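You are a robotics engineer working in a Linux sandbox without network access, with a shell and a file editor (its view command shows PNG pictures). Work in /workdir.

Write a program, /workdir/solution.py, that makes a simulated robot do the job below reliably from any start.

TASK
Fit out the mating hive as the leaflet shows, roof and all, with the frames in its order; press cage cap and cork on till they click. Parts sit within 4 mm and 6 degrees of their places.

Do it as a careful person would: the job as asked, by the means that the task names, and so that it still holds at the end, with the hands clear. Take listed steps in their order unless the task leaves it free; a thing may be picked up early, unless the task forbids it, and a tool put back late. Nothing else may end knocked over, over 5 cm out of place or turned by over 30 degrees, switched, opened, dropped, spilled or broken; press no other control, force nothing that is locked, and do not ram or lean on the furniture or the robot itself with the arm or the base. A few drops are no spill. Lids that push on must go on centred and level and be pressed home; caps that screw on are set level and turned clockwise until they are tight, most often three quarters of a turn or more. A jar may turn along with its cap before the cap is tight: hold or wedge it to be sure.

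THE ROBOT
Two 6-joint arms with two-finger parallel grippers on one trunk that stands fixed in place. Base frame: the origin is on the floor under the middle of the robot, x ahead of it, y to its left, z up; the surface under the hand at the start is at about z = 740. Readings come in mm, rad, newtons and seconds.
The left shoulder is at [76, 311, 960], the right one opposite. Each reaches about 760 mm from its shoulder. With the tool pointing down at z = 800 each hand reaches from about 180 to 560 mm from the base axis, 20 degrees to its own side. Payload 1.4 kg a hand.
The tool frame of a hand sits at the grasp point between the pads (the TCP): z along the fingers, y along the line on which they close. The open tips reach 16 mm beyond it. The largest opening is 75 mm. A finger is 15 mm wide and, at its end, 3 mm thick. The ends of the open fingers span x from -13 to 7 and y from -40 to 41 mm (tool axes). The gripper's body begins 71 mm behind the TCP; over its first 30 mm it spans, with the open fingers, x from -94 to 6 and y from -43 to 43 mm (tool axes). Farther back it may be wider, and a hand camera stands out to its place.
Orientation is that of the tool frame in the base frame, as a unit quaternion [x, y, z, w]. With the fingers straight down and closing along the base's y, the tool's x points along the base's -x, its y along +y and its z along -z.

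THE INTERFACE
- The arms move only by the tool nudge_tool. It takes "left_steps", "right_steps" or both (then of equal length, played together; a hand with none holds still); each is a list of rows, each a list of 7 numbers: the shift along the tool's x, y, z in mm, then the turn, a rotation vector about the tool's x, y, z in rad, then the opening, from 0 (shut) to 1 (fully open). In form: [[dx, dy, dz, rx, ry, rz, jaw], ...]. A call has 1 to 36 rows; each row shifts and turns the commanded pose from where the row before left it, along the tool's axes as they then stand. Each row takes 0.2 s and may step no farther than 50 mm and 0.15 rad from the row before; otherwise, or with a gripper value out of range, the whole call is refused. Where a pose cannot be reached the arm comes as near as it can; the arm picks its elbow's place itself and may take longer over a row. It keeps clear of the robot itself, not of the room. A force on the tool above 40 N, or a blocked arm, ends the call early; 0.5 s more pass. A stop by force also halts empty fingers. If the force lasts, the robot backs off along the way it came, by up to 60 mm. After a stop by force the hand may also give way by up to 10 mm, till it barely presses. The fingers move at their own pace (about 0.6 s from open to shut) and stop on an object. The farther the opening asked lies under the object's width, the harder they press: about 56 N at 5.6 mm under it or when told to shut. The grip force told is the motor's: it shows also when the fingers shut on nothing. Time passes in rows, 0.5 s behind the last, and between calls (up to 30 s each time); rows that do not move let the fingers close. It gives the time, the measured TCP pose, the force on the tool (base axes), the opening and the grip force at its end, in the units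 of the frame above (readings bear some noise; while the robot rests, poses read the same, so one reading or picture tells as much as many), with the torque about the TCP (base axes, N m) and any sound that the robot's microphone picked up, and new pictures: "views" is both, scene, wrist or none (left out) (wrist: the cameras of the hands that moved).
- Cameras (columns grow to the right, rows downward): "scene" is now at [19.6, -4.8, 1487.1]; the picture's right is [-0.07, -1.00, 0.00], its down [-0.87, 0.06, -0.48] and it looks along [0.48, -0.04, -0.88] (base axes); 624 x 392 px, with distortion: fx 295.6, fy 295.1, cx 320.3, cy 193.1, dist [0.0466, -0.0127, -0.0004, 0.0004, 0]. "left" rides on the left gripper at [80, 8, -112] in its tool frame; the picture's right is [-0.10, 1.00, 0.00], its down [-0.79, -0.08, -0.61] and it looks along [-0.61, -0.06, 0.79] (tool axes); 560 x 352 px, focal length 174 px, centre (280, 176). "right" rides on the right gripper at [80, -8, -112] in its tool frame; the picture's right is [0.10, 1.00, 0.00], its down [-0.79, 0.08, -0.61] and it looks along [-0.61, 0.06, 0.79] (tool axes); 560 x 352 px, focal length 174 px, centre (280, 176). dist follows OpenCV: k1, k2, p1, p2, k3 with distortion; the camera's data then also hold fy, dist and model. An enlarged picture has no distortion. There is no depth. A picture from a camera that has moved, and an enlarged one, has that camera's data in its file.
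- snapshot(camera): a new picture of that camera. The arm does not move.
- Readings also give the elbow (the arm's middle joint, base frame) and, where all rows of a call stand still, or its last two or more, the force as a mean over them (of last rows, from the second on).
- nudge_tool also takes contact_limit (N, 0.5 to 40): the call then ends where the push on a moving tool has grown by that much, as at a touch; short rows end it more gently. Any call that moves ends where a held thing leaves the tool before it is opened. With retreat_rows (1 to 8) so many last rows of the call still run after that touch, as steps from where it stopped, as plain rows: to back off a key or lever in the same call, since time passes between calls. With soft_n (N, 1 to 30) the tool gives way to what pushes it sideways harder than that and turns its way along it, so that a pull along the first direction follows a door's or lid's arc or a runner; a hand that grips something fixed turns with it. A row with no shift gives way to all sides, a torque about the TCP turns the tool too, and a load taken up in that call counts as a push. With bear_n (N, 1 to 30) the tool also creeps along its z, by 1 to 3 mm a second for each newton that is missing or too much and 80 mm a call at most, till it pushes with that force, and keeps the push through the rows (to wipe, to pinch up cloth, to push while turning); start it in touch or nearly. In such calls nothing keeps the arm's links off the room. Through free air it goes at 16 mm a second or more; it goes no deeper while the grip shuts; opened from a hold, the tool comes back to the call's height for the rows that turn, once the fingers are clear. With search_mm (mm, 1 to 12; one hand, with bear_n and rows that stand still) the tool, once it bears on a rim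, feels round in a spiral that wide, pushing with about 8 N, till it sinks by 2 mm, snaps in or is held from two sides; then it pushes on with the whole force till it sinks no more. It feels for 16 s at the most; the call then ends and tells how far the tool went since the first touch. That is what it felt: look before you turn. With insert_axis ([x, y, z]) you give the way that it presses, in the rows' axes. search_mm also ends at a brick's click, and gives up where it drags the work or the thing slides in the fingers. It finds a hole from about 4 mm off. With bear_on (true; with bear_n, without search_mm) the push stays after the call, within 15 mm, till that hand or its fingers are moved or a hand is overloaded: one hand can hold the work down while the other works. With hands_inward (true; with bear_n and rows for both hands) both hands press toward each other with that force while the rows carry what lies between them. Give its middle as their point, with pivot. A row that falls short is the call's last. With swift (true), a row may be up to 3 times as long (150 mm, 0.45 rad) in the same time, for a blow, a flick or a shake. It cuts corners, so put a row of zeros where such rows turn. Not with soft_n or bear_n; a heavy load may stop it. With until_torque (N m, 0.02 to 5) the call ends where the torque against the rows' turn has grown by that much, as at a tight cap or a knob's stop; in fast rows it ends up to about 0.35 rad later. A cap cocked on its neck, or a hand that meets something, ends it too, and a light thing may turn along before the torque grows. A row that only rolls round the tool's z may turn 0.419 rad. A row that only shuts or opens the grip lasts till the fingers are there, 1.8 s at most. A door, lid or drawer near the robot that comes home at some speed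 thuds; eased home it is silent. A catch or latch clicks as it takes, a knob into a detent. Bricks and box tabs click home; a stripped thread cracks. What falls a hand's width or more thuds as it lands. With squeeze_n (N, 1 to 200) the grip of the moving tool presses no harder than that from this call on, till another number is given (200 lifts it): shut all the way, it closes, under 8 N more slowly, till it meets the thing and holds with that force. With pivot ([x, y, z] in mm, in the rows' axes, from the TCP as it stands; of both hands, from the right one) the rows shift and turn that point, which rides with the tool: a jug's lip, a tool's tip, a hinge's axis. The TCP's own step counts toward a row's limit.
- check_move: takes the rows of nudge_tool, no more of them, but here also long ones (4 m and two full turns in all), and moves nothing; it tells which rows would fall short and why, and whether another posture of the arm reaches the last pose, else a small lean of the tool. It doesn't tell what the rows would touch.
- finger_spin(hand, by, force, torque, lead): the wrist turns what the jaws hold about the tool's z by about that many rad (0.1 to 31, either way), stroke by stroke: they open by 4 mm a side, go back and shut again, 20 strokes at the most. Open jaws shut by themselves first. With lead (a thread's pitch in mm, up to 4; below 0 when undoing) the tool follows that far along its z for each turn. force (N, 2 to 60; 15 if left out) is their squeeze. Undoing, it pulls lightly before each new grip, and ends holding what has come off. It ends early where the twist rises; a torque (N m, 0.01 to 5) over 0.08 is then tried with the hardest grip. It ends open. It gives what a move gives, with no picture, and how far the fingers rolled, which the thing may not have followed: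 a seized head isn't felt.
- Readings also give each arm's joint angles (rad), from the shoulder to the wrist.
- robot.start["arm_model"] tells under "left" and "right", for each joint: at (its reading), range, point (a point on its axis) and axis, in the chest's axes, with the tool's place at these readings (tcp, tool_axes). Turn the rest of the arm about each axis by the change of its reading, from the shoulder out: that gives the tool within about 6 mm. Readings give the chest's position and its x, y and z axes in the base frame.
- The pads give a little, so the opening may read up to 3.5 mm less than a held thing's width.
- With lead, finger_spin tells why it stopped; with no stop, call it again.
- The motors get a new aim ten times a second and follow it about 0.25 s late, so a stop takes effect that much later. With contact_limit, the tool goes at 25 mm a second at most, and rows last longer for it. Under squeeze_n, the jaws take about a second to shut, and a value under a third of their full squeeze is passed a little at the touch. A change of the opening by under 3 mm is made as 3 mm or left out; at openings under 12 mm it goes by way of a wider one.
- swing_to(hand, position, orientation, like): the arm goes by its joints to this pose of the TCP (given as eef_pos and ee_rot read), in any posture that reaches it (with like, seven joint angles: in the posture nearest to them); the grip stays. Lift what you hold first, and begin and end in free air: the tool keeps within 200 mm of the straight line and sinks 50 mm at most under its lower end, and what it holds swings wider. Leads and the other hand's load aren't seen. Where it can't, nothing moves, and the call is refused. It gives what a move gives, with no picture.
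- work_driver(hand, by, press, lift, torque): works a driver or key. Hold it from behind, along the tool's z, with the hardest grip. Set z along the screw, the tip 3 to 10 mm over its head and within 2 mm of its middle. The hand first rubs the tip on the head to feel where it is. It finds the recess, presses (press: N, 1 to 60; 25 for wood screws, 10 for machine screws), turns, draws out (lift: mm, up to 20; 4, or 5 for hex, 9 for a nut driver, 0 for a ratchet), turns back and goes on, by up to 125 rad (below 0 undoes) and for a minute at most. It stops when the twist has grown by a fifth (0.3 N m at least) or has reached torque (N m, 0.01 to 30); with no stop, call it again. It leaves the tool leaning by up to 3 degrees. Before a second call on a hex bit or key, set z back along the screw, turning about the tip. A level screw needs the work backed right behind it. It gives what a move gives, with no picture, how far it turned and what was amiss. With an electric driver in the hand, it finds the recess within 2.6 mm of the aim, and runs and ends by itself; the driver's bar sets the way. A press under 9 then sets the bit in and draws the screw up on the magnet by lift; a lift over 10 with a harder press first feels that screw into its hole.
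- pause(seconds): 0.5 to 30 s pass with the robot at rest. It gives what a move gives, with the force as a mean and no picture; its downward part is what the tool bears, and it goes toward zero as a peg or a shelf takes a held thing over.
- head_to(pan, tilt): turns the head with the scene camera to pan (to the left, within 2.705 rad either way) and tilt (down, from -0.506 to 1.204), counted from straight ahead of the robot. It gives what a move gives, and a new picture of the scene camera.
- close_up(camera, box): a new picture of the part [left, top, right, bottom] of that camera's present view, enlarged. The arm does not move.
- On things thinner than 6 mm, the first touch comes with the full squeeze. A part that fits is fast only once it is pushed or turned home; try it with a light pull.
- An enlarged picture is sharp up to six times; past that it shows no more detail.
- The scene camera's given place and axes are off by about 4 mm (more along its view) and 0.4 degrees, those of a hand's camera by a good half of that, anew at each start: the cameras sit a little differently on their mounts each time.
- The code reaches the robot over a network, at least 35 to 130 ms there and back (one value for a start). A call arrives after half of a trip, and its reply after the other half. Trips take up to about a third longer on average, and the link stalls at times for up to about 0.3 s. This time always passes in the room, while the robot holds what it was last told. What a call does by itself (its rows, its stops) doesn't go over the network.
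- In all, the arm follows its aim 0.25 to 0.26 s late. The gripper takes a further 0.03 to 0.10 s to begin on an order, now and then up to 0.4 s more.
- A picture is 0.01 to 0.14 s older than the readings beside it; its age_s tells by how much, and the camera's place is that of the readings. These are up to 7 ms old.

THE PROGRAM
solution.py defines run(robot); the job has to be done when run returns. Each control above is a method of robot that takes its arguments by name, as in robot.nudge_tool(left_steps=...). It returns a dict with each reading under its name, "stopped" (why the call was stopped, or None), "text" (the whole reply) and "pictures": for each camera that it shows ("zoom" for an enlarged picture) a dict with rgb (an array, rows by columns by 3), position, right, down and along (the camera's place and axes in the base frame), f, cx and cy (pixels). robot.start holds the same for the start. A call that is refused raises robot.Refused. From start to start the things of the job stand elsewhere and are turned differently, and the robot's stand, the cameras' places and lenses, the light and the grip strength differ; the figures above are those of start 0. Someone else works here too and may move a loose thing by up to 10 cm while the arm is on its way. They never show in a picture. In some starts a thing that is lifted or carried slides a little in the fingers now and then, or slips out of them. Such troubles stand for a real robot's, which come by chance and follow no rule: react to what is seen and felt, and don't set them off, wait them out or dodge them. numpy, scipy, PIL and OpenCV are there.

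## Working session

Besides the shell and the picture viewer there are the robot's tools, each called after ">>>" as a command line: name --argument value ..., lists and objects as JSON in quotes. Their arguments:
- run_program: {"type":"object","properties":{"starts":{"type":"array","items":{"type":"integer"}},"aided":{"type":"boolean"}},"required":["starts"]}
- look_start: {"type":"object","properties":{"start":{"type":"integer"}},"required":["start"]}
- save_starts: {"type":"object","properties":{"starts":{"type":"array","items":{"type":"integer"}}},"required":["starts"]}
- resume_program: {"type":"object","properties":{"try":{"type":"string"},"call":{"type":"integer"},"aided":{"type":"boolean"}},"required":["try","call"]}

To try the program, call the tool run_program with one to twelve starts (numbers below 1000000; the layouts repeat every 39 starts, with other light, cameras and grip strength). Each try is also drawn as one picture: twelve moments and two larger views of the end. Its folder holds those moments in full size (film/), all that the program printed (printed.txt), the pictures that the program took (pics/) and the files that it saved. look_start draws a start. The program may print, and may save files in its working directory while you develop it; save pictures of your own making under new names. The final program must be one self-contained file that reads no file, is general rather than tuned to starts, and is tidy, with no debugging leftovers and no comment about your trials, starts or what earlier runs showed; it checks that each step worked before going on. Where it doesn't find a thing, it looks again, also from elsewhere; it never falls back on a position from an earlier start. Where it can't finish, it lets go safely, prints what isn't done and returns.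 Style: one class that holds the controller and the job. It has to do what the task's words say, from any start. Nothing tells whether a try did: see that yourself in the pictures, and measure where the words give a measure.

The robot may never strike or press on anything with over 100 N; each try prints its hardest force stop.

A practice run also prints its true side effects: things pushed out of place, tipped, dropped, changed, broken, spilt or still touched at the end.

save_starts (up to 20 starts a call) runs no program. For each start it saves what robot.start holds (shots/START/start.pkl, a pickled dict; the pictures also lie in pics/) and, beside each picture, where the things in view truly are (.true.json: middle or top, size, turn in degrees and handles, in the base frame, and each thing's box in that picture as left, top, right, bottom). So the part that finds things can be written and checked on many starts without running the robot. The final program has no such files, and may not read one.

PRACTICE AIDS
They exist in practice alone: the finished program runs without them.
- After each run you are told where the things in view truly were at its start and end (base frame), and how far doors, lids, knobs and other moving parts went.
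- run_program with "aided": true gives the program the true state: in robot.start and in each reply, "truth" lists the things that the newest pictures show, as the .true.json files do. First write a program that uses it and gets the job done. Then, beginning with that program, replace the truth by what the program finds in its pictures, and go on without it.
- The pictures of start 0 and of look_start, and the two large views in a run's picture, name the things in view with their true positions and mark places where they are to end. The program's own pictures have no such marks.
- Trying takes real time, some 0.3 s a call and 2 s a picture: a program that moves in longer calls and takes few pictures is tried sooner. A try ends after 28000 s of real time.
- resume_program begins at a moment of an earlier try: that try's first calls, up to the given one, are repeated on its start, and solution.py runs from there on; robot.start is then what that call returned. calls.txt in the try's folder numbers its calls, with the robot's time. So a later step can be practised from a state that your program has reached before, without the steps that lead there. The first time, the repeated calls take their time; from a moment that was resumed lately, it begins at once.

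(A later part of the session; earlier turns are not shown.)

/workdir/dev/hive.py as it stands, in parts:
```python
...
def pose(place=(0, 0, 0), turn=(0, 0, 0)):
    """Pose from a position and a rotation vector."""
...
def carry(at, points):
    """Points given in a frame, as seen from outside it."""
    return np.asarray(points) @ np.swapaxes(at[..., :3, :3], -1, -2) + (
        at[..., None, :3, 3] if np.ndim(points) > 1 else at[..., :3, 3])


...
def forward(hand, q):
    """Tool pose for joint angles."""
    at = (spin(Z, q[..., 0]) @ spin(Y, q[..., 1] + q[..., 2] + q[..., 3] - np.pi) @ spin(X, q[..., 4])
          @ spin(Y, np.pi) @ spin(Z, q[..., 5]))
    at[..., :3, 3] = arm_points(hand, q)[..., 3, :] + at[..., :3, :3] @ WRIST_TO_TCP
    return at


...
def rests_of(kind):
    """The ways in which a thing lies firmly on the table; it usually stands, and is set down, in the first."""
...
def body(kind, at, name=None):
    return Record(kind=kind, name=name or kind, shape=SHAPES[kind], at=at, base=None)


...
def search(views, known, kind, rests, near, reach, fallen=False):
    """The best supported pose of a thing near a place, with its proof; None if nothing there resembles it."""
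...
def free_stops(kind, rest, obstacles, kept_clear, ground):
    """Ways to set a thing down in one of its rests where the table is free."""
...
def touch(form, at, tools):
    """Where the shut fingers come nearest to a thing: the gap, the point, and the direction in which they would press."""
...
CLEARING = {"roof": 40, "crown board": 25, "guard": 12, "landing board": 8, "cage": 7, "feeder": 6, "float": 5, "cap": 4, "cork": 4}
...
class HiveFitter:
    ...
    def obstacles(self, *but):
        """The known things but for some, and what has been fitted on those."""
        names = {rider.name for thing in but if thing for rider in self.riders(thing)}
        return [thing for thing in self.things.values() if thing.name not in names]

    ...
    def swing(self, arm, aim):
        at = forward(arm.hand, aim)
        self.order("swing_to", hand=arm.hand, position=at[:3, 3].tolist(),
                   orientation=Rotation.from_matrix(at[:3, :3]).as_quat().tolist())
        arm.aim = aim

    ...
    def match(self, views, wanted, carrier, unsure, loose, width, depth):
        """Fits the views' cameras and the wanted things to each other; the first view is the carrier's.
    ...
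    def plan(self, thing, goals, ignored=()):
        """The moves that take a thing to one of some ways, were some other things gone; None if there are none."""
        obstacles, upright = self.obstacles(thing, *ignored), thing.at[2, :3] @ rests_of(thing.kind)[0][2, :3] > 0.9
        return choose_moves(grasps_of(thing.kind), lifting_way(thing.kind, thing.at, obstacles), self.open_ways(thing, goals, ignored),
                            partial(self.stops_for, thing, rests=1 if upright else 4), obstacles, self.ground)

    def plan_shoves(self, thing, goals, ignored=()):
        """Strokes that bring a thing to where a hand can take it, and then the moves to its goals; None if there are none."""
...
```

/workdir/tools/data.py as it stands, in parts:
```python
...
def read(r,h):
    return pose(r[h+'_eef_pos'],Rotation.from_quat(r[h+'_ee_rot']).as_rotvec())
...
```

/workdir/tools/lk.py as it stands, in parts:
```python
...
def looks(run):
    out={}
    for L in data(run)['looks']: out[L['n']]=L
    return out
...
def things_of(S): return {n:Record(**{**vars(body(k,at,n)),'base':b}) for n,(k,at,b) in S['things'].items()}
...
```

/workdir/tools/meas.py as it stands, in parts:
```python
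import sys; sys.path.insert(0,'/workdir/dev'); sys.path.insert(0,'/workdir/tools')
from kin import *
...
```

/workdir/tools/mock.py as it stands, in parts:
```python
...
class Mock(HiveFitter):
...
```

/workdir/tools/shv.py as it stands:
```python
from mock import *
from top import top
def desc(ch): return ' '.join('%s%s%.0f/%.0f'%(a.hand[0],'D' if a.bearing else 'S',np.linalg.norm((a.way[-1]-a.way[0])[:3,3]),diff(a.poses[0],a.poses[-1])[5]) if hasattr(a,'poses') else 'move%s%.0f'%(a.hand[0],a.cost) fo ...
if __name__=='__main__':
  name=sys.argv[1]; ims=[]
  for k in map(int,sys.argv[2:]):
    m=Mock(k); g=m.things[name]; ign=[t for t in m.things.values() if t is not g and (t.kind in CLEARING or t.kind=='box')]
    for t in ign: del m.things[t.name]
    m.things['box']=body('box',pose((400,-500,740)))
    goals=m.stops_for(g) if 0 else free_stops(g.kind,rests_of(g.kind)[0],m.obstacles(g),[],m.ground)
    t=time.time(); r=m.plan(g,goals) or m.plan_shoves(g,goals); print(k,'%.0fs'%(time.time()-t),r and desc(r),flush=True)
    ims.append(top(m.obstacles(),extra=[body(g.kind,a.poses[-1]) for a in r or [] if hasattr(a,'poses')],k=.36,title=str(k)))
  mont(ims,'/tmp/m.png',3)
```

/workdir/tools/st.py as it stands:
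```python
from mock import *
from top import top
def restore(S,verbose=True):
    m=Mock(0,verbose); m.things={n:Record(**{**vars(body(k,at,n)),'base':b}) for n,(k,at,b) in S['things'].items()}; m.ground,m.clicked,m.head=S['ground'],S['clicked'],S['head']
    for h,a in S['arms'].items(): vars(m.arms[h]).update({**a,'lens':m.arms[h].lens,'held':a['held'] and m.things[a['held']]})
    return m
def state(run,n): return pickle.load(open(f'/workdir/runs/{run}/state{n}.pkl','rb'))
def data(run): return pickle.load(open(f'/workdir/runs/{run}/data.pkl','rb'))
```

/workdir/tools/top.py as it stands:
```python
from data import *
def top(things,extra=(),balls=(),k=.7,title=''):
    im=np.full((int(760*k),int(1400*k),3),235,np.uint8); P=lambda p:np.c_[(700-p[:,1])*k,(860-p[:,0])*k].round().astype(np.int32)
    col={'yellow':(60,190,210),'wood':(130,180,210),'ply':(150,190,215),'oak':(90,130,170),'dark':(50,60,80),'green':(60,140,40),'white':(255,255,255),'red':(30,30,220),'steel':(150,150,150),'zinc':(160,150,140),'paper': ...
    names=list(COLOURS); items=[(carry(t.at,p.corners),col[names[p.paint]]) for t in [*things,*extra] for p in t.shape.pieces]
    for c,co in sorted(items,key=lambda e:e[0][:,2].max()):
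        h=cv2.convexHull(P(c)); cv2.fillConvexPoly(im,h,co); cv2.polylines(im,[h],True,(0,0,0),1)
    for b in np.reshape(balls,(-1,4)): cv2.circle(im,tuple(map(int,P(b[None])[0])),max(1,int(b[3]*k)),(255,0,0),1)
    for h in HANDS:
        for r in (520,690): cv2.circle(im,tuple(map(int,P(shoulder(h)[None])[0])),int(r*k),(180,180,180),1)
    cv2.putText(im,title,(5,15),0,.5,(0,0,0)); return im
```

```bash
cd /workdir/tools; export OMP_NUM_THREADS=1; cat > /tmp/dr2.py <<'E'
import sys; sys.path[:0]=['/workdir/tools']
from lk import *
import re
rows=[]
for run in sorted(os.path.basename(d) for d in glob.glob('/workdir/runs/%s*'%sys.argv[1])):
    T=open(f'/workdir/runs/{run}/log.txt').read().split('\n')
    D=data(run); LL=looks(run); lg={l[0]:l for l in D['log']}
    for i,l in enumerate(T):
        m=re.match(r'(\d+)\|\d+ SHOVE (.*) (left|right) bearing (\[.*\]) \[',l)
        if not m: continue
        n,name,h=int(m[1]),m[2],m[3]; c=re.search(r'N (\d+)',T[i-1]); N=c[1] if c else ''
        e=next((x for x in T[i+1:] if 'shoved' in x or 'TROUBLE' in x),None)
        if not e or 'TROUBLE' in e: continue
        n2=int(e.split('|')[0]); sw=[k for k in range(n+1,n2) if lg[k][1]=='swing_to'][-1]
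        pr=int(next(x for x in T[i+1:] if '  press' in x).split('|')[0]); np_=len(np.arange(float(N or 5),0,-6))
        L=LL[max(k for k in LL if k<sw)]; th=things_of(L['post'])[name]; err=L['post']['arms'][h]['error']; off=err[:6]+err[6:12]
        tools=[forward(h,lg[k][2][h][1]+off) for k in (pr-np_,pr,sw-1,sw)]; tips=[carry(t,14.5*Z) for t in tools]
        g,p,nn=touch(th.shape,th.at,tools[1][None])
        rows.append((name,'%s %d %s N%s want%s got%s | press%s gap%.1f stroke%s relax%s n%s F%s'%(run[-2:],n,name[:5],N,m[4],e.split('shoved')[1].strip(),(tips[1]-tips[0]).round().astype(int),g[0],(tips[2]-tips[1]).round().astype(int),(tips[3]-tips[2]).round().astype(int),(10*nn[0]@tools[1][:3,:3]).round().astype(int),np.round(lg[sw-1][2][h][6]).astype(int))))
for _,r in sorted(rows,key=lambda r:r[0]): print(re.sub(r'\[ +','[',re.sub(' +',' ',r)))
E
python3 /tmp/dr2.py 033
```

```text
23 115 guard N5 want[-12 16 0] got[7 -1 0] [0] | press[0 0 -1] gap-0.4 stroke[-23 20 -10] relax[0 0 1] n[3 0 9] F[14 1 2]
23 128 guard N3 want[-12 16 0] got[0 5 0] [-8] | press[-2 1 -4] gap-1.9 stroke[-8 15 2] relax[1 -2 0] n[-4 3 9] F[10 1 -2]
23 142 guard N5 want[-11 17 0] got[6 11 0] [-2] | press[-2 -1 -5] gap-3.0 stroke[-5 8 1] relax[2 -3 1] n[0 0 0] F[13 -1 1]
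23 154 guard N5 want[-19 -6 0] got[-20 -11 0] [0] | press[0 2 -3] gap-2.4 stroke[-21 -8 0] relax[1 -1 2] n[-6 -8 2] F[12 6 2]
26 122 guard N5 want[-14 -14 0] got[1 0 0] [0] | press[-1 1 -1] gap2.6 stroke[-2 -3 1] relax[3 2 1] n[-6 1 8] F[14 3 4]
26 132 guard N5 want[-13 -15 0] got[-4 -8 0] [-7] | press[-1 5 -7] gap-2.1 stroke[-8 -15 1] relax[1 3 1] n[3 -6 7] F[14 1 1]
26 143 guard N3 want[-14 -15 0] got[-10 -14 0] [-1] | press[-2 -1 -3] gap0.0 stroke[-10 -16 2] relax[1 1 1] n[5 4 7] F[9 0 0]
26 155 guard N3 want[-13 -16 0] got[-9 -16 0] [1] | press[2 3 -2] gap2.7 stroke[-10 -19 1] relax[0 1 0] n[5 -1 9] F[14 1 2]
26 165 guard N5 want[-18 -9 0] got[-4 -5 0] [-5] | press[-3 1 -5] gap-0.8 stroke[-12 -6 1] relax[2 1 1] n[8 -4 3] F[12 0 1]
26 176 guard N5 want[15 -13 0] got[1 -18 0] [-3] | press[0 1 -4] gap-0.4 stroke[7 -13 -6] relax[1 2 2] n[-1 -8 6] F[-8 5 9]
26 187 guard N5 want[-14 -14 0] got[-2 -4 0] [-1] | press[-1 1 -1] gap-1.8 stroke[-2 -4 2] relax[1 1 1] n[8 -4 -4] F[12 4 2]
33 86 guard N3 want[-8 19 0] got[-14 17 0] [8] | press[0 0 -2] gap6.2 stroke[-7 9 -8] relax[0 0 0] n[4 -5 7] F[14 -6 0]
33 98 guard N5 want[6 19 0] got[20 27 0] [-7] | press[-1 0 -3] gap-4.1 stroke[10 29 1] relax[0 -1 1] n[0 0 0] F[-10 -1 6]
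33 109 guard N5 want[-20 1 0] got[-14 3 0] [0] | press[-9 0 -18] gap-6.3 stroke[-26 1 0] relax[1 -1 0] n[0 0 0] F[11 -1 1]
35 131 guard N5 want[-18 8 0] got[1 0 0] [0] | press[-1 0 -1] gap6.7 stroke[-4 3 0] relax[3 -1 2] n[0 -9 4] F[13 -2 3]
35 141 guard N3 want[0 -20 0] got[0 -4 0] [4] | press[-4 -1 -12] gap-1.1 stroke[-2 -14 0] relax[0 1 0] n[-8 1 6] F[12 7 -2]
35 152 guard N5 want[-1 -20 0] got[1 -21 0] [1] | press[-4 3 -7] gap-0.4 stroke[1 -28 -1] relax[0 2 2] n[-6 -8 3] F[11 4 0]
35 166 guard N5 want[-20 -3 0] got[-20 -1 0] [-3] | press[1 0 -3] gap-2.3 stroke[-23 -5 -1] relax[2 1 2] n[-4 5 7] F[13 2 4]
23 167 landi N5 want[19 6 0] got[1 2 0] [2] | press[0 1 -2] gap1.9 stroke[28 9 -5] relax[1 -1 2] n[-4 9 3] F[-8 -3 5]
23 178 landi N5 want[13 15 0] got[1 0 0] [0] | press[-1 0 -2] gap2.9 stroke[17 16 1] relax[0 -2 2] n[7 2 7] F[-10 -6 8]
26 197 landi N5 want[-20 0 0] got[-2 0 0] [0] | press[-1 0 -2] gap-0.7 stroke[-19 1 2] relax[2 0 1] n[6 2 8] F[15 2 4]
26 209 landi N5 want[-20 3 0] got[-1 1 0] [0] | press[3 -1 -2] gap-2.0 stroke[-35 11 1] relax[1 0 2] n[7 -1 6] F[12 2 4]
33 119 landi N5 want[19 5 0] got[15 0 0] [-1] | press[-1 1 -2] gap-1.6 stroke[27 3 0] relax[0 -2 1] n[7 -1 7] F[-12 -2 6]
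33 130 landi N5 want[0 -20 0] got[1 -16 0] [-1] | press[-1 0 -3] gap-0.4 stroke[1 -25 1] relax[1 2 1] n[2 -6 8] F[-8 6 7]
33 140 landi N5 want[14 14 0] got[0 14 0] [1] | press[-2 -1 -9] gap-1.6 stroke[7 12 0] relax[1 -2 1] n[7 7 3] F[-12 2 9]
33 151 landi N5 want[15 -13 0] got[1 0 0] [0] | press[1 0 -2] gap3.0 stroke[18 -14 2] relax[0 0 2] n[1 8 6] F[-15 0 7]
33 163 landi N5 want[12 16 0] got[6 3 0] [0] | press[-4 0 -8] gap-3.5 stroke[2 6 -1] relax[0 -1 1] n[-1 2 10] F[-9 -2 6]
35 179 landi N5 want[12 16 0] got[9 6 0] [0] | press[-1 0 -2] gap-0.0 stroke[17 16 1] relax[0 -2 2] n[6 -2 8] F[-13 -5 7]
35 190 landi N5 want[5 19 0] got[6 20 0] [2] | press[0 0 -3] gap-0.9 stroke[6 25 0] relax[1 -1 2] n[2 6 8] F[-9 -3 8]
35 201 landi N5 want[20 -1 0] got[-1 -1 0] [0] | press[1 -1 -2] gap-1.6 stroke[14 5 -6] relax[0 0 1] n[0 -9 5] F[-10 0 7]
35 211 landi N5 want[18 9 0] got[22 6 0] [-1] | press[0 1 -1] gap-0.4 stroke[26 10 1] relax[1 -1 2] n[6 -3 7] F[-10 -5 7]
23 19 roof N12 want[36 -17 0] got[20 -12 0] [0] | press[-1 0 -4] gap-3.0 stroke[72 -28 2] relax[1 2 3] n[0 0 0] F[-16 4 8]
23 32 roof N20 want[15 -37 0] got[8 -17 0] [3] | press[-5 0 -6] gap-1.0 stroke[21 -66 3] relax[2 1 2] n[-1 -10 3] F[-5 7 18]
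23 45 roof N20 want[28 -29 0] got[25 -29 0] [3] | press[-6 1 -9] gap-3.5 stroke[41 -86 5] relax[4 0 6] n[0 0 0] F[-7 3 12]
23 59 roof N20 want[35 -18 0] got[5 -7 0] [0] | press[-3 0 -8] gap-3.5 stroke[47 -36 3] relax[3 0 4] n[0 0 0] F[-4 1 11]
23 73 roof N14 want[-38 13 0] got[-42 30 0] [9] | press[-1 -1 -5] gap-3.0 stroke[-84 29 1] relax[4 0 4] n[0 0 0] F[9 -5 13]
23 85 roof N20 want[12 -38 0] got[3 -14 0] [-1] | press[-3 -1 -13] gap-6.3 stroke[11 -104 2] relax[7 2 12] n[0 0 0] F[-5 6 20]
23 100 roof N26 want[38 -13 0] got[58 -15 0] [6] | press[-5 -1 -10] gap-3.8 stroke[111 -59 8] relax[2 1 3] n[0 0 0] F[-10 4 13]
26 19 roof N12 want[29 -27 0] got[16 -14 0] [0] | press[-2 -1 -4] gap-1.7 stroke[46 -52 2] relax[1 2 2] n[4 -1 9] F[-16 6 9]
26 30 roof N20 want[30 27 0] got[51 35 0] [1] | press[-2 2 -4] gap-3.0 stroke[79 56 1] relax[1 -3 3] n[0 0 0] F[-13 -5 16]
26 43 roof N20 want[21 -34 0] got[6 -2 0] [0] | press[-8 -1 -12] gap-4.6 stroke[-4 -119 -20] relax[3 -2 4] n[0 0 0] F[-4 -2 11]
26 57 roof N20 want[14 -38 0] got[4 -29 0] [-2] | press[-2 -4 -11] gap-4.6 stroke[-6 -89 4] relax[5 1 8] n[0 0 0] F[-6 6 22]
26 71 roof N14 want[10 -39 0] got[6 -50 0] [-1] | press[-3 0 -6] gap-3.0 stroke[16 -75 2] relax[3 4 4] n[0 0 0] F[-7 6 13]
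26 83 roof N20 want[-37 15 0] got[-23 9 0] [4] | press[-1 -2 -9] gap-7.0 stroke[-67 43 -6] relax[7 0 9] n[-4 -9 3] F[12 -5 19]
33 23 roof N12 want[26 31 0] got[11 13 0] [1] | press[-4 0 -8] gap-3.5 stroke[38 57 0] relax[1 -2 3] n[0 0 0] F[-10 -3 10]
33 36 roof N20 want[40 -4 0] got[25 2 0] [-7] | press[-4 -1 -12] gap-4.1 stroke[96 -8 2] relax[1 2 4] n[0 0 0] F[-15 0 9]
33 50 roof N20 want[40 3 0] got[43 4 0] [4] | press[-3 2 -9] gap-3.5 stroke[96 20 0] relax[0 -3 4] n[0 0 0] F[-14 -1 14]
35 26 roof N12 want[39 -7 0] got[17 -2 0] [0] | press[-2 0 -7] gap-3.5 stroke[67 -13 2] relax[1 1 3] n[0 0 0] F[-17 2 8]
35 40 roof N20 want[20 -35 0] got[37 -67 0] [4] | press[-6 0 -10] gap-4.1 stroke[45 -76 3] relax[2 3 4] n[4 1 9] F[-10 7 15]
35 54 roof N20 want[-29 28 0] got[-23 25 0] [1] | press[-3 -2 -10] gap-4.1 stroke[-133 55 -39] relax[1 -1 2] n[0 0 0] F[10 -5 7]
35 67 roof N20 want[40 -2 0] got[-3 1 0] [-2] | press[-2 -2 -12] gap-4.6 stroke[54 25 -13] relax[2 -1 6] n[8 0 7] F[-14 1 16]
35 81 roof N14 want[40 4 0] got[36 10 0] [-2] | press[-1 1 -5] gap-3.3 stroke[76 25 1] relax[1 0 3] n[7 -2 7] F[-14 -2 10]
35 93 roof N20 want[-37 16 0] got[-3 6 0] [0] | press[-3 -2 -12] gap-7.9 stroke[-66 55 -1] relax[6 -1 12] n[0 0 0] F[9 -4 20]
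```

```bash
cd /workdir/tools; export OMP_NUM_THREADS=1 QUIET=1; cat mock.py; sed -n 140,339p ../src/60_plan.py
```

```text
"planning-only run of the whole job with ideal arms"
from data import *
import traceback
START=pickle.load(open('/workdir/shots/0/start.pkl','rb'))
GROUNDS=pickle.load(open('/workdir/dev/grounds.pkl','rb'))
HEAD=pickle.load(open(sorted(glob.glob('/workdir/runs/027_start7/state*.pkl'),key=len)[-1],'rb'))['head']
def where(): return '<'.join('%s:%d'%(f.name,f.lineno) for f in traceback.extract_stack()[-3:-5:-1])
class Fake: start=START
class Mock(HiveFitter):
    def __init__(s,k,verbose=False):
        W=layouts()[k]
        super().__init__(Fake); s.things=W; s.ground=GROUNDS[k]; s.head=HEAD
        for a in s.arms.values(): a.q=a.aim=solve(a.hand,PARKING[a.hand])[0]; a.parked=True
        s.ev=[]; s.k=k; s.v=verbose; s.rows=0; s.nl=0; s.width=0; s.target=None
    def say(s,t):
        s.ev.append(t)
        if s.v: print('  ',t,flush=True)
    def survey(s): return True
    def forget(s,t): pass
    def relax(s,arm): pass
    def drive(s,arm,path,speed,loads=None):
        P=paced(arm.hand,np.r_[[arm.q],path],speed); s.rows+=len(P)+4; T=forward(arm.hand,P)
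        balls=np.concatenate([carry_balls(T,hand_balls(arm.hand,arm.opening)),arm_balls(arm.hand,P)[:,3:]],1)
        for o in s.obstacles(arm.held,s.target):
            g=gaps(balls,[o]).min()
            if g<-.5: s.say('HIT(%s %.0f %s)'%(o.name,g,where()))
        if over_table(balls).min()<-2: s.say('HIT(table %.0f %s)'%(over_table(balls).min(),where()))
        arm.q=arm.aim=P[-1]; arm.parked=False; arm.opening=arm.jaw if arm.jaw else arm.opening
        s.follow(arm,arm.grip)
    def settle(s,arm,goal,point,weights,within,tries=5):
        q,r=solve(arm.hand,goal)
        if r<0: s.say('UNREACH')
        arm.q=q; s.rows+=10
        if arm.held: arm.held.at=tool_of(arm)@arm.grip
    def set_jaws(s,arm,o): arm.jaw=min(o,75); arm.opening=arm.jaw or s.width-1; s.rows+=5
    def press(s,*a): s.heard='snap'; s.rows+=20
    def look(s,arm,*a,**k): s.nl+=1; return Record(borne={n:(1,100) for n in s.things},views=[])
    def pinch(s,thing,move): s.width=move.width; s.target=thing; return super().pinch(thing,move)
    def drag(s,thing,route): s.say('drag(%s)'%thing.name[:5]); super().drag(thing,route)
    def shove(s,thing,st): s.say('%s(%s,%s%.0f,%.0f)'%('draw' if st.bearing else 'shove',thing.name[:5],st.hand[0],np.linalg.norm((st.way[-1]-st.way[0])[:3,3]),diff(thing.at,st.poses[-1])[5])); s.target=thing; s.arms[st.hand].opening=0; super().shove(thing,st)
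    def move_to_stop(s,thing,m): s.say('stop(%s,%s%.0f)'%(thing.name[:5],m.hand[0],m.cost)); super().move_to_stop(thing,m)
    def insert(s,arm,part,way,gates,engaged):
        s.say('%s:%s%.0f'%(part.name[:3],arm.hand[0],arm.origin.cost)); super().insert(arm,part,way,gates,engaged); s.eng=engaged
    def show(s,arm,near,base):
        super().show(arm,near,base)
        if s.v: print('      show %.2f -> %.2f'%(s.stereo(arm,near),s.stereo(arm,tool_of(arm))))
    def slide(s,th,b,staying):
        if s.v: print('     slide',th.name,[t.name for t in staying],th.at[:2,3].round(),'->',b.route[-1][:2,3].round(),round(heading(b.route[-1])/DEG),len(b.route),[t.name for t in b.blockers],flush=True)
        return super().slide(th,b,staying)
    def edge_away(s,arm): s.say('EDGE'); return super().edge_away(arm)
    def look_over(s,parts): return True
    def unblock(s,thing,goals,moves,staying):
        t=time.time(); n=len(s.ev); r=super().unblock(thing,goals,moves,staying)
        if moves and r: s.ev.insert(n,'<%s%.0f>'%(thing.name[:3],price(moves)))
        return r
    def feed(s,arm,at,point,lag=0): s.glide(arm,[at@inverse(arm.grip)],5); return 0
    def inspect(s,part,arm=None):
        th=s.things[part.name]; seat=s.things[part.base].at@part.seat
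        if part.name!='guard' or s.eng:
            c=seat@likenesses(part.kind); th.at=c[np.linalg.norm(turn_of(c@inverse(th.at)),axis=1).argmin()]
        return s.sits_right(part)
    def persist(s,action):
        for _ in range(40):
            try:
                if action(): return True
            except RuntimeError as e: s.say('FAIL(%s)'%e); raise StopIteration
        s.say('FAIL(loop)')
def failed(k):
    m=Mock(k,True)
    for n,(kind,at,base) in pickle.load(open('/tmp/f/%d.pkl'%k,'rb')).items(): m.things[n].at,m.things[n].base=at,base
    return m
def fromrun(run,n,v=True):
    m=Mock(0,v); fs=sorted(glob.glob('/workdir/runs/%s/state*.pkl'%run),key=lambda f:int(f.split('state')[-1][:-4]))
    f=[f for f in fs if int(f.split('state')[-1][:-4])<=n][-1]; S=pickle.load(open(f,'rb'))
    m.things={n:Record(**{**vars(body(k,at,n)),'base':b}) for n,(k,at,b) in S['things'].items()}; m.ground=S['ground']; m.clicked=S['clicked']
    return m
if __name__=='__main__':
    import io,contextlib
    for k in map(int,sys.argv[1:]):
        t=time.time(); m=Mock(k,not os.environ.get('QUIET'))
        try:
            with contextlib.redirect_stdout(sys.stdout if m.v else io.StringIO()): m.run()
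        except StopIteration: pass
        except Exception: m.say(traceback.format_exc())
        if any('FAIL' in e for e in m.ev):
            from top import top
            os.makedirs('/tmp/f',exist_ok=True); pickle.dump({n:(t.kind,t.at,t.base) for n,t in m.things.items()},open('/tmp/f/%d.pkl'%k,'wb'))
            cv2.imwrite('/tmp/f/%d.png'%k,top(m.things.values(),k=.42,title='%d %s'%(k,m.ev[-1][:60])))
        print(k,'%.0fs sim%.0f looks%d'%(time.time()-t,m.rows*.2,m.nl),' '.join(m.ev),flush=True)
    """What nearness to other things adds to the cost of some grasps, and the best opening for each; the way may be off by doubt."""
    empty, laden = way[0] @ tools[:, None] @ BACKING, way @ tools[:, None]
    q, room = solve(hand, np.concatenate([empty, laden], 1))
    links = arm_balls(hand, q)[..., 4:, :]

    def hands(poses, spare):
        return carry_balls(poses, hand_balls(hand, widths[:, None] + spare))

    def clearance(balls):
        return gaps(balls, obstacles, 13.0 + doubt).min((1, 2)) - doubt

    margins = np.array([np.minimum(clearance(hands(empty, spare)), spare / 2) for spare in SPARE_OPENINGS])
    margin = np.minimum(margins.max(0), np.minimum(clearance(hands(laden, 0)), clearance(links) - 4))
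    balls = np.concatenate([hands(np.concatenate([empty, laden], 1), 9), links], 2)
    own = off_robot(balls).min(1)
    allowed = (own > 3) & (room.min(1) > 0.05) & (over_table(balls[:, :, 2 * len(FINGER):]).min(1) > 6)
    spare = SPARE_OPENINGS[(margins + 0.02 * SPARE_OPENINGS[:, None]).argmax(0)]
    return np.where(allowed, crowding(margin) + ((40 - own).clip(0) / 10) ** 2, np.inf), widths + spare


def refine(costs, openings, merits, grasps, way, obstacles, doubt=0):
    """Makes the most promising rough costs (by hand and grasp) of a way exact; those then have an opening."""
    for side, hand in enumerate(HANDS):
        if not openings[side].any():
            some = np.flatnonzero(np.isfinite(costs[side]))
            balls = carry_balls(way[0] @ grasps.tools[some], hand_balls(hand, grasps.widths[some] + 9))
            costs[side, some[(gaps(balls, obstacles, 2.0).min(1) < 1) | (off_robot(balls) < 3)]] = np.inf
    merits = np.where(openings > 0, np.inf, costs + merits)
    sides, best = np.unravel_index(np.argsort(merits, axis=None)[:min(30, np.isfinite(merits).sum())], merits.shape)
    for side in set(sides):
        some = best[sides == side]
        extra, openings[side, some] = exact_costs(grasps.tools[some], grasps.widths[some], way, HANDS[side], obstacles, doubt)
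        costs[side, some] += extra


def best_hold(grasps, way, obstacles, priors=0.0):
    """The hand and grasp that suit a way best, given what each costs beforehand; None if none will do."""
    costs = rough_costs(grasps, [way])[0] + priors
    openings = np.zeros_like(costs)
    while np.isfinite(costs).any():
        side, index = np.unravel_index(costs.argmin(), costs.shape)
        if openings[side, index]:
            return Record(hand=HANDS[side], tool=grasps.tools[index], width=grasps.widths[index], leave=way, join=way,
                          openings=[openings[side, index]] * 2, cost=costs[side, index])
        refine(costs, openings, 0, grasps, way, obstacles)
    return None


def choose_moves(grasps, start, goals, stops, obstacles, ground):
    """The best chain of moves that takes a thing from a way to one of the goals, if need be by some stops.

    Each move tells the hand, the grasp, the ways that it leaves and joins, and the opening at both.
    """
    def first_costs(some):
        risks = ((off_table(np.array([way[:1, :3, 3] for way in some]), ground) + 130).clip(0) / 50) ** 2
        return rough_costs(grasps, some).reshape(len(some), -1, grasps.alike) + risks[:, None, None]

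    ways, count = [start, *goals], len(grasps.tools)
    ends, costs = np.arange(1, len(ways)), first_costs(ways)
    if len(goals) == 1:
        costs[1] += np.tile(grasps.care * awkwardness(goals[0][0] @ grasps.tools), 2).reshape(costs[1].shape)
    openings, moves, least = np.zeros_like(costs), None, np.inf

    def best_chain(length):
        layers = [np.array([0])] + [np.arange(ends[-1] + 1, len(ways))] * (length - 1) + [ends]
        least, reached, holding = costs.min(2), [np.zeros(1)], []
        for here, there in zip(layers, layers[1:]):
            holding.append((reached[-1][:, None] + least[here]).min(0))
            reached.append((holding[-1] + least[there]).min(1))
        row, chain = ends[reached[-1].argmin()], []
        for layer, held, before in zip(layers[-2::-1], holding[::-1], reached[-2::-1]):
            hold = (held + least[row]).argmin()
            chain.insert(0, (layer[(before + least[layer, hold]).argmin()], row, hold))
            row = chain[0][0]
        return reached[-1].min(), chain

    def move(source, target, hold):
        options = [hold * grasps.alike + costs[row, hold].argmin() for row in (source, target)]
        first, second = (grasps.tools[option % count] for option in options)
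        return Record(hand=HANDS[options[0] // count], tool=first, width=grasps.widths[options[0] % count],
                      leave=ways[source], join=ways[target] @ second @ inverse(first),
                      openings=[openings[row].ravel()[option] for row, option in zip((source, target), options)],
                      cost=costs[[source, target], hold].min(1).sum())

    for length in (1, 2, 3) if goals else ():
        if moves and least < costs[0].min() + costs[ends].min() + (DETOUR + 2.5) * (length - 1):
            break
        if length == 2:
            more = stops() if np.isfinite(costs[0]).any() and np.isfinite(costs[1:]).any() else []
            if not more:
                break
            ways, costs = ways + more, np.r_[costs, first_costs(more)]
            openings = np.r_[openings, np.zeros_like(costs[-len(more):])]
        for _ in range(120):
            total, chain = best_chain(length)
            if total + DETOUR * (length - 1) >= least:
                break
            unsure = [(row, other) for *rows, hold in chain for row, other in (rows, rows[::-1])
                      if not openings[row, hold, costs[row, hold].argmin()]]
            if not unsure:
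                moves, least = [move(*link) for link in chain], total + DETOUR * (length - 1)
            for row, other in unsure:
                merits = np.repeat(costs[other].min(1), grasps.alike).reshape(2, count)
                refine(costs[row].reshape(2, count), openings[row].reshape(2, count), merits, grasps, ways[row], obstacles,
                       4 * (row > ends[-1]))
    return moves


def price(moves):
    return sum(move.cost + DETOUR for move in moves) - DETOUR if moves else np.inf


def lifting_cost(thing, obstacles):
    hold = best_hold(grasps_of(thing.kind), lifting_way(thing.kind, thing.at, obstacles), obstacles)
    return hold.cost if hold else np.inf


def roomiest(tool, hand, opening, obstacles):
    """A pose just beside a grasp, to which the open fingers have the most room on their way."""
    shifts = np.array(list(product(range(-6, 7, 2), range(-3, 4), [0])))
    balls = carry_balls((tool @ pose(shifts))[:, None] @ pose(np.outer(range(0, 33, 4), -Z)), hand_balls(hand, opening))
    margins = np.minimum(gaps(balls, obstacles, 7.0).min((1, 2)), over_table(balls).min(1) + 3)
    return tool @ pose(shifts[np.argmax(margins - 0.3 * np.linalg.norm(shifts, axis=1))])


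def lifting_way(kind, at, obstacles):
    """Poses straight up from a thing's rest till it is clear of what stands around it."""
    heights = np.arange(30, 160, 14)
    clear = gaps(carry_balls(pose(np.outer(heights, Z)) @ at, filling(kind)), obstacles).min(1) > 5
    return pose(np.outer(np.linspace(0, heights[clear.argmax()], 4), Z)) @ at


def free_stops(kind, rest, obstacles, kept_clear, ground):
    """Ways to set a thing down in one of its rests where the table is free."""
    spots = np.array(list(product(np.arange(230, 700, 20), np.arange(-660, 661, 20), [0])))
    turned = spin(Z, np.arange(0, full_turn(kind, rest), 30 * DEG)) @ rest
    balls = carry_balls(pose(spots)[:, None] @ turned, filling(kind))
    room = np.minimum(gaps(balls, obstacles, 60.0).min(-1), gaps(balls, kept_clear, 60.0).min(-1) + 12)
    reach = np.min([np.abs(np.linalg.norm((spots - shoulder(hand))[:, :2], axis=1) - 400) for hand in HANDS], axis=0)
    merit = np.where((off_table(balls, ground) < -20) & (room > 15), room - (reach[:, None] - 80).clip(0) / 4, -np.inf)
    stops = []
    while np.isfinite(merit).any() and len(stops) < 200:
        best = merit.max(1).argmax()
        stops += [pose(np.outer([0, 12, 30], Z) + spots[best]) @ at for at in turned[np.isfinite(merit[best])]]
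        merit[np.linalg.norm(spots - spots[best], axis=1) < 70] = -np.inf
    return stops


# ---------------------------------------------------------------- paths through free air

def span(hand, first, second):
    """A measure (mm) of the way between two postures."""
    levers = np.array([480, 480, 400, 330, 300, 260])
    return np.linalg.norm((first - second) * levers, axis=-1)


def find_path(hand, start, end, clearance, dice):
    """Postures from start to end whose straight joins keep clear; clearance gives the margin of postures."""
    def clear(firsts, seconds):
        counts = (span(hand, firsts, seconds) / 18).astype(int) + 2
        join = np.repeat(np.arange(len(counts)), counts)
        shares = np.concatenate([np.linspace(0, 1, count) for count in counts])[:, None]
        postures = firsts[join] + shares * (seconds - firsts)[join]
        needed = np.minimum(*(margin + wanted / 140 * span(hand, postures, q) - 1.5 for margin, q in zip(at_ends, (start, end))))
        return np.bincount(join, clearance(postures) < needed.clip(max=wanted)) == 0

    def grow(tree):
        """Adds branches, mostly upward ones, to a list of paths."""
        stems = [tree[k] for k in dice.integers(len(tree), size=100)]
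        tips = np.array([stem[-1] for stem in stems])
        tools, wander = forward(hand, tips), dice.uniform(0, 1, (100, 1)) ** 2
        turned = pose(turn=0.45 * wander * dice.normal(size=(100, 3))) @ tools
        turned[:, :3, 3] = tools[:, :3, 3] + 80 * wander * dice.normal(size=(100, 3)) + np.outer(dice.uniform(0, 180, 100), Z)
        postures, room = solve(hand, turned)
        postures[room < 0.06] = tips[room < 0.06] + 0.15 * dice.normal(size=((room < 0.06).sum(), 6))
        good = (solve(hand, forward(hand, postures))[1] > 0.06) & clear(tips, postures)
        tree += [np.r_[stems[k], postures[[k]]] for k in np.flatnonzero(good)]

    def length(path):
        return span(hand, path[:-1], path[1:]).sum() + 40 * len(path)

    def shortened(path):
        skip = np.flatnonzero(clear(np.tile(path[0], (len(path) - 1, 1)), path[1:])).max(initial=0) + 1
        return np.r_[path[:1], shortened(path[skip:])] if skip < len(path) - 1 else path[[0, -1]]

    at_ends, outs, ins = clearance(np.array([start, end])), [start[None]], [end[None]]
    for wanted in (28, 28, 28, 28, 14, 14, 14, 7, 7, 7, 7, 3, 3, 3):
        firsts, seconds = (np.array([path[-1] for path in tree]) for tree in (outs, ins))
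        joins = span(hand, firsts[:, None], seconds)
        totals = np.add.outer(*([length(path) for path in tree] for tree in (outs, ins))) + joins
        some = np.r_[np.argsort(totals, axis=None)[:30], np.argsort(joins, axis=None)[:20], dice.permutation(joins.size)[:25]]
        for batch in np.array_split(sorted(set(some), key=totals.item), len(some) // 15 + 1):
            first, second = np.unravel_index(batch, totals.shape)
            for k in np.flatnonzero(clear(firsts[first], seconds[second]))[:1]:
                return shortened(np.r_[outs[first[k]], ins[second[k]][::-1]])
        grow(outs)
        grow(ins)
    return None
```

```bash
cd /workdir/tools; export OMP_NUM_THREADS=1 QUIET=1; cat > /tmp/nodraw.py <<'E'
import sys; sys.path[:0]=['/workdir/tools']
from shv import *
orig=hive.strokes_from
def nf(strokes,place,hand):
    n,c=orig(strokes,place,hand); k=~strokes.bearing[n]; return n[k],c[k]
hive.strokes_from=nf
for a in sys.argv[1:]:
  name,ks=a.split(':')
  for k in map(int,ks.split(',')):
    m=Mock(k); g=m.things[name]; ign=[t for t in m.things.values() if t is not g and (t.kind in CLEARING or t.kind=='box')]
    for t in ign: del m.things[t.name]
    m.things['box']=body('box',pose((300,-100 if name=='roof' else -500,740)))
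    goals=free_stops(g.kind,rests_of(g.kind)[0],m.obstacles(g),[],m.ground)
    t=time.time(); r=m.plan(g,goals) or m.plan_shoves(g,goals); print(name,k,'%.0fs'%(time.time()-t),r and desc(r),flush=True)
E
(timeout 560 python3 /tmp/nodraw.py guard:0,1,4,5,6,7,12,13,15 "landing board:1,16,8,38" > /tmp/a1.txt &) ; timeout 560 python3 /tmp/nodraw.py guard:18,27,28,29,30 "landing board:0,4,6,17,18,28" roof:1,2,4,5,6,16,28,38,21 > /tmp/a2.txt; sleep 20; cat /tmp/a1.txt /tmp/a2.txt
```

```text
guard 0 21s lS40/23 movel12
guard 1 25s lS80/1 rS60/-16 rS20/-5 lS20/-5 lS40/-18 rS60/-36 mover11
guard 4 25s None
guard 5 28s None
guard 6 0s mover7
guard 7 26s None
guard 12 0s movel6
guard 13 27s lS60/-36 lS40/-10 movel8
guard 15 26s None
landing board 1 35s rS120/52 rS120/53 movel10
landing board 16 33s None
landing board 8 0s mover13
landing board 38 32s rS80/-34 movel11
guard 18 0s movel6
guard 27 24s lS40/-16 lS60/-32 lS40/-16 lS60/-40 movel10
guard 28 25s None
guard 29 0s movel5
guard 30 25s lS40/16 lS80/13 lS60/31 movel15
landing board 0 34s lS40/-21 movel6
landing board 4 34s lS40/-11 movel10
landing board 6 34s None
landing board 17 35s rS40/-17 movel9
landing board 18 34s lS20/6 lS60/-32 movel10
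landing board 28 31s lS80/-3 movel11
roof 1 27s rS120/-22 rS60/-11 mover12
roof 2 29s rS80/11 mover2
roof 4 0s mover12
roof 5 32s rS100/-20 rS100/-15 rS120/-6 rS80/-15 mover11
roof 6 31s rS120/8 mover12
roof 16 32s rS120/8 rS100/19 mover12
roof 28 32s rS120/-12 rS60/-9 mover10
roof 38 0s mover12
roof 21 32s rS120/-17 mover7
```

```bash
cd /workdir; cat src/10_geometry.py | sed -n 1,97p; grep -n "bearing\|PUSHER\|SHOVABLE\|BEARING" src/*.py dev/hooks.py tools/mock.py tools/shv.py | cut -c1-90
```

```text
"""Fits out a mating hive with two arms.

Every part is known by its shape. The cameras find the shapes, a planner picks grasps and paths
that keep clear of them, and each step is checked in pictures before the next one begins.
Lengths are in mm, angles in rad, poses are 4x4 matrices (often stacked).
"""
from contextlib import contextmanager
from functools import cache, partial
from heapq import heappop, heappush
from itertools import islice, permutations, product
from types import SimpleNamespace as Record

import cv2
import numpy as np
from scipy.linalg import expm
from scipy.sparse import csr_matrix
from scipy.sparse.csgraph import dijkstra
from scipy.spatial import ConvexHull
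from scipy.spatial.transform import Rotation

X, Y, Z = np.eye(3)
DEG = np.pi / 180
TABLE = 740.0


# ---------------------------------------------------------------- poses

def pose(place=(0, 0, 0), turn=(0, 0, 0)):
    """Pose from a position and a rotation vector."""
    place, turn = np.broadcast_arrays(np.asarray(place, float), np.asarray(turn, float))
    out = np.zeros(place.shape[:-1] + (4, 4))
    out[..., :3, :3] = Rotation.from_rotvec(turn.reshape(-1, 3).copy()).as_matrix().reshape(place.shape + (3,))
    out[..., :3, 3] = place
    out[..., 3, 3] = 1
    return out


def spin(axis, angle):
    return pose(turn=np.multiply.outer(angle, axis))


def frame_of(place, y_axis, z_axis):
    """Pose from its position and two of its axes."""
    z_axis = unit(z_axis)
    x_axis = unit(np.cross(y_axis, z_axis))
    out = pose(place)
    out[:3, :3] = np.c_[x_axis, np.cross(z_axis, x_axis), z_axis]
    return out


def unit(vector):
    return vector / (np.linalg.norm(vector, axis=-1, keepdims=True) + 1e-12)


def inverse(at):
    return np.linalg.inv(at)


def carry(at, points):
    """Points given in a frame, as seen from outside it."""
    return np.asarray(points) @ np.swapaxes(at[..., :3, :3], -1, -2) + (
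        at[..., None, :3, 3] if np.ndim(points) > 1 else at[..., :3, 3])


def turn_of(at):
    return Rotation.from_matrix(at[..., :3, :3]).as_rotvec()


def heading(at):
    return np.arctan2(at[..., 1, 0], at[..., 0, 0])


def wrap(angle):
    return (angle + np.pi) % (2 * np.pi) - np.pi


def between(start, end, share):
    """Poses part of the way from one pose to another."""
    share = np.asarray(share)[..., None]
    out = start @ pose(turn=share * turn_of(inverse(start) @ end))
    out[..., :3, 3] = start[:3, 3] + share * (end[:3, 3] - start[:3, 3])
    return out


def freedoms(at, spreads):
    """Twists (base axes, as columns) for shifts along and turns about a frame's axes, each of its spread."""
    axes = at[:3, :3]
    twists = np.block([[axes, np.cross(at[:3, 3], axes.T).T], [np.zeros((3, 3)), axes]]) * spreads
    return twists[:, np.asarray(spreads) > 0]


def motion(twist):
    rate = np.zeros((4, 4))
    rate[:3, :3], rate[:3, 3] = np.cross(twist[3:], np.eye(3)).T, twist[:3]
    return expm(rate)


src/62_slide.py:4:BEARINGS = {"roof": 18, "crown board": 12}  # the force (N) with which t
src/62_slide.py:5:PUSHER = np.concatenate([np.linspace(tip, root, 12) for tip, root in (  
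src/62_slide.py:9:SHOVABLE = ("guard", "landing board", "roof", "crown board")
src/62_slide.py:37:    each, balls = np.arange(len(tools)), carry(tools, PUSHER[:, :3])
src/62_slide.py:40:    toward = toward.reshape(len(tools), len(PUSHER) * len(form.pieces),
src/62_slide.py:41:    apart = np.sqrt(np.einsum("nkj,nkj->nk", toward, toward)) - np.repe
src/62_slide.py:91:def random_strokes(thing, bearing, dice):
src/62_slide.py:97:    tools = tools[np.abs(gaps(carry_balls(tools, PUSHER), [thing]).min(
src/62_slide.py:98:    tools = lowered(thing, tools) if bearing else tools
src/62_slide.py:99:    balls = carry_balls(pose(6 * Z * bearing) @ tools[:, None] @ BACKIN
src/62_slide.py:100:    clear = np.minimum(gaps(balls, [thing], 6.0).min((1, 2)) - 1, over
src/62_slide.py:102:    turns = dice.uniform(-1, 1, len(tools)) * (np.pi if bearing else 1
src/62_slide.py:104:    directions = carry(spin(Z, turns), X) if bearing else directions
src/62_slide.py:105:    outcomes = np.array([(drawn if bearing else shoved)(thing, tools @
src/62_slide.py:109:    columns = (tools[some], lengths[:, None] * directions[some], np.fu
src/62_slide.py:110:               3 + 3 * bearing + lengths / 60 + spreads / 6)
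src/62_slide.py:119:    batches = [random_strokes(thing, bearing, dice) for bearing in [Tr
src/62_slide.py:121:    tools, shifts, bearing, changes, costs = (column[np.argsort(column
src/62_slide.py:122:    return Record(kind=kind, rest=thing.at, tools=tools, shifts=shifts
src/62_slide.py:148:            return Record(hand=hand, bearing=strokes.bearing[number], 
src/77_slide.py:24:        above = pose(8 * Z * stroke.bearing)
src/77_slide.py:31:        direction, bearing = unit((way[-1] - way[0])[:3, 3]), stroke.be
src/77_slide.py:32:        self.press(arm, -bearing * Z, False)
src/77_slide.py:33:        force = RUBS.get(thing.kind, 0.3) * direction + bearing * (0.5 
src/77_slide.py:37:        self.glide(arm, above @ pose(-5 * direction * (not stroke.beari
dev/hooks.py:68:    def shove(s,thing,st): s.say('SHOVE',thing.name,st.hand,'bearing'*int(
tools/mock.py:40:    def shove(s,thing,st): s.say('%s(%s,%s%.0f,%.0f)'%('draw' if st.beari
tools/shv.py:3:def desc(ch): return ' '.join('%s%s%.0f/%.0f'%(a.hand[0],'D' if a.bearing e
```

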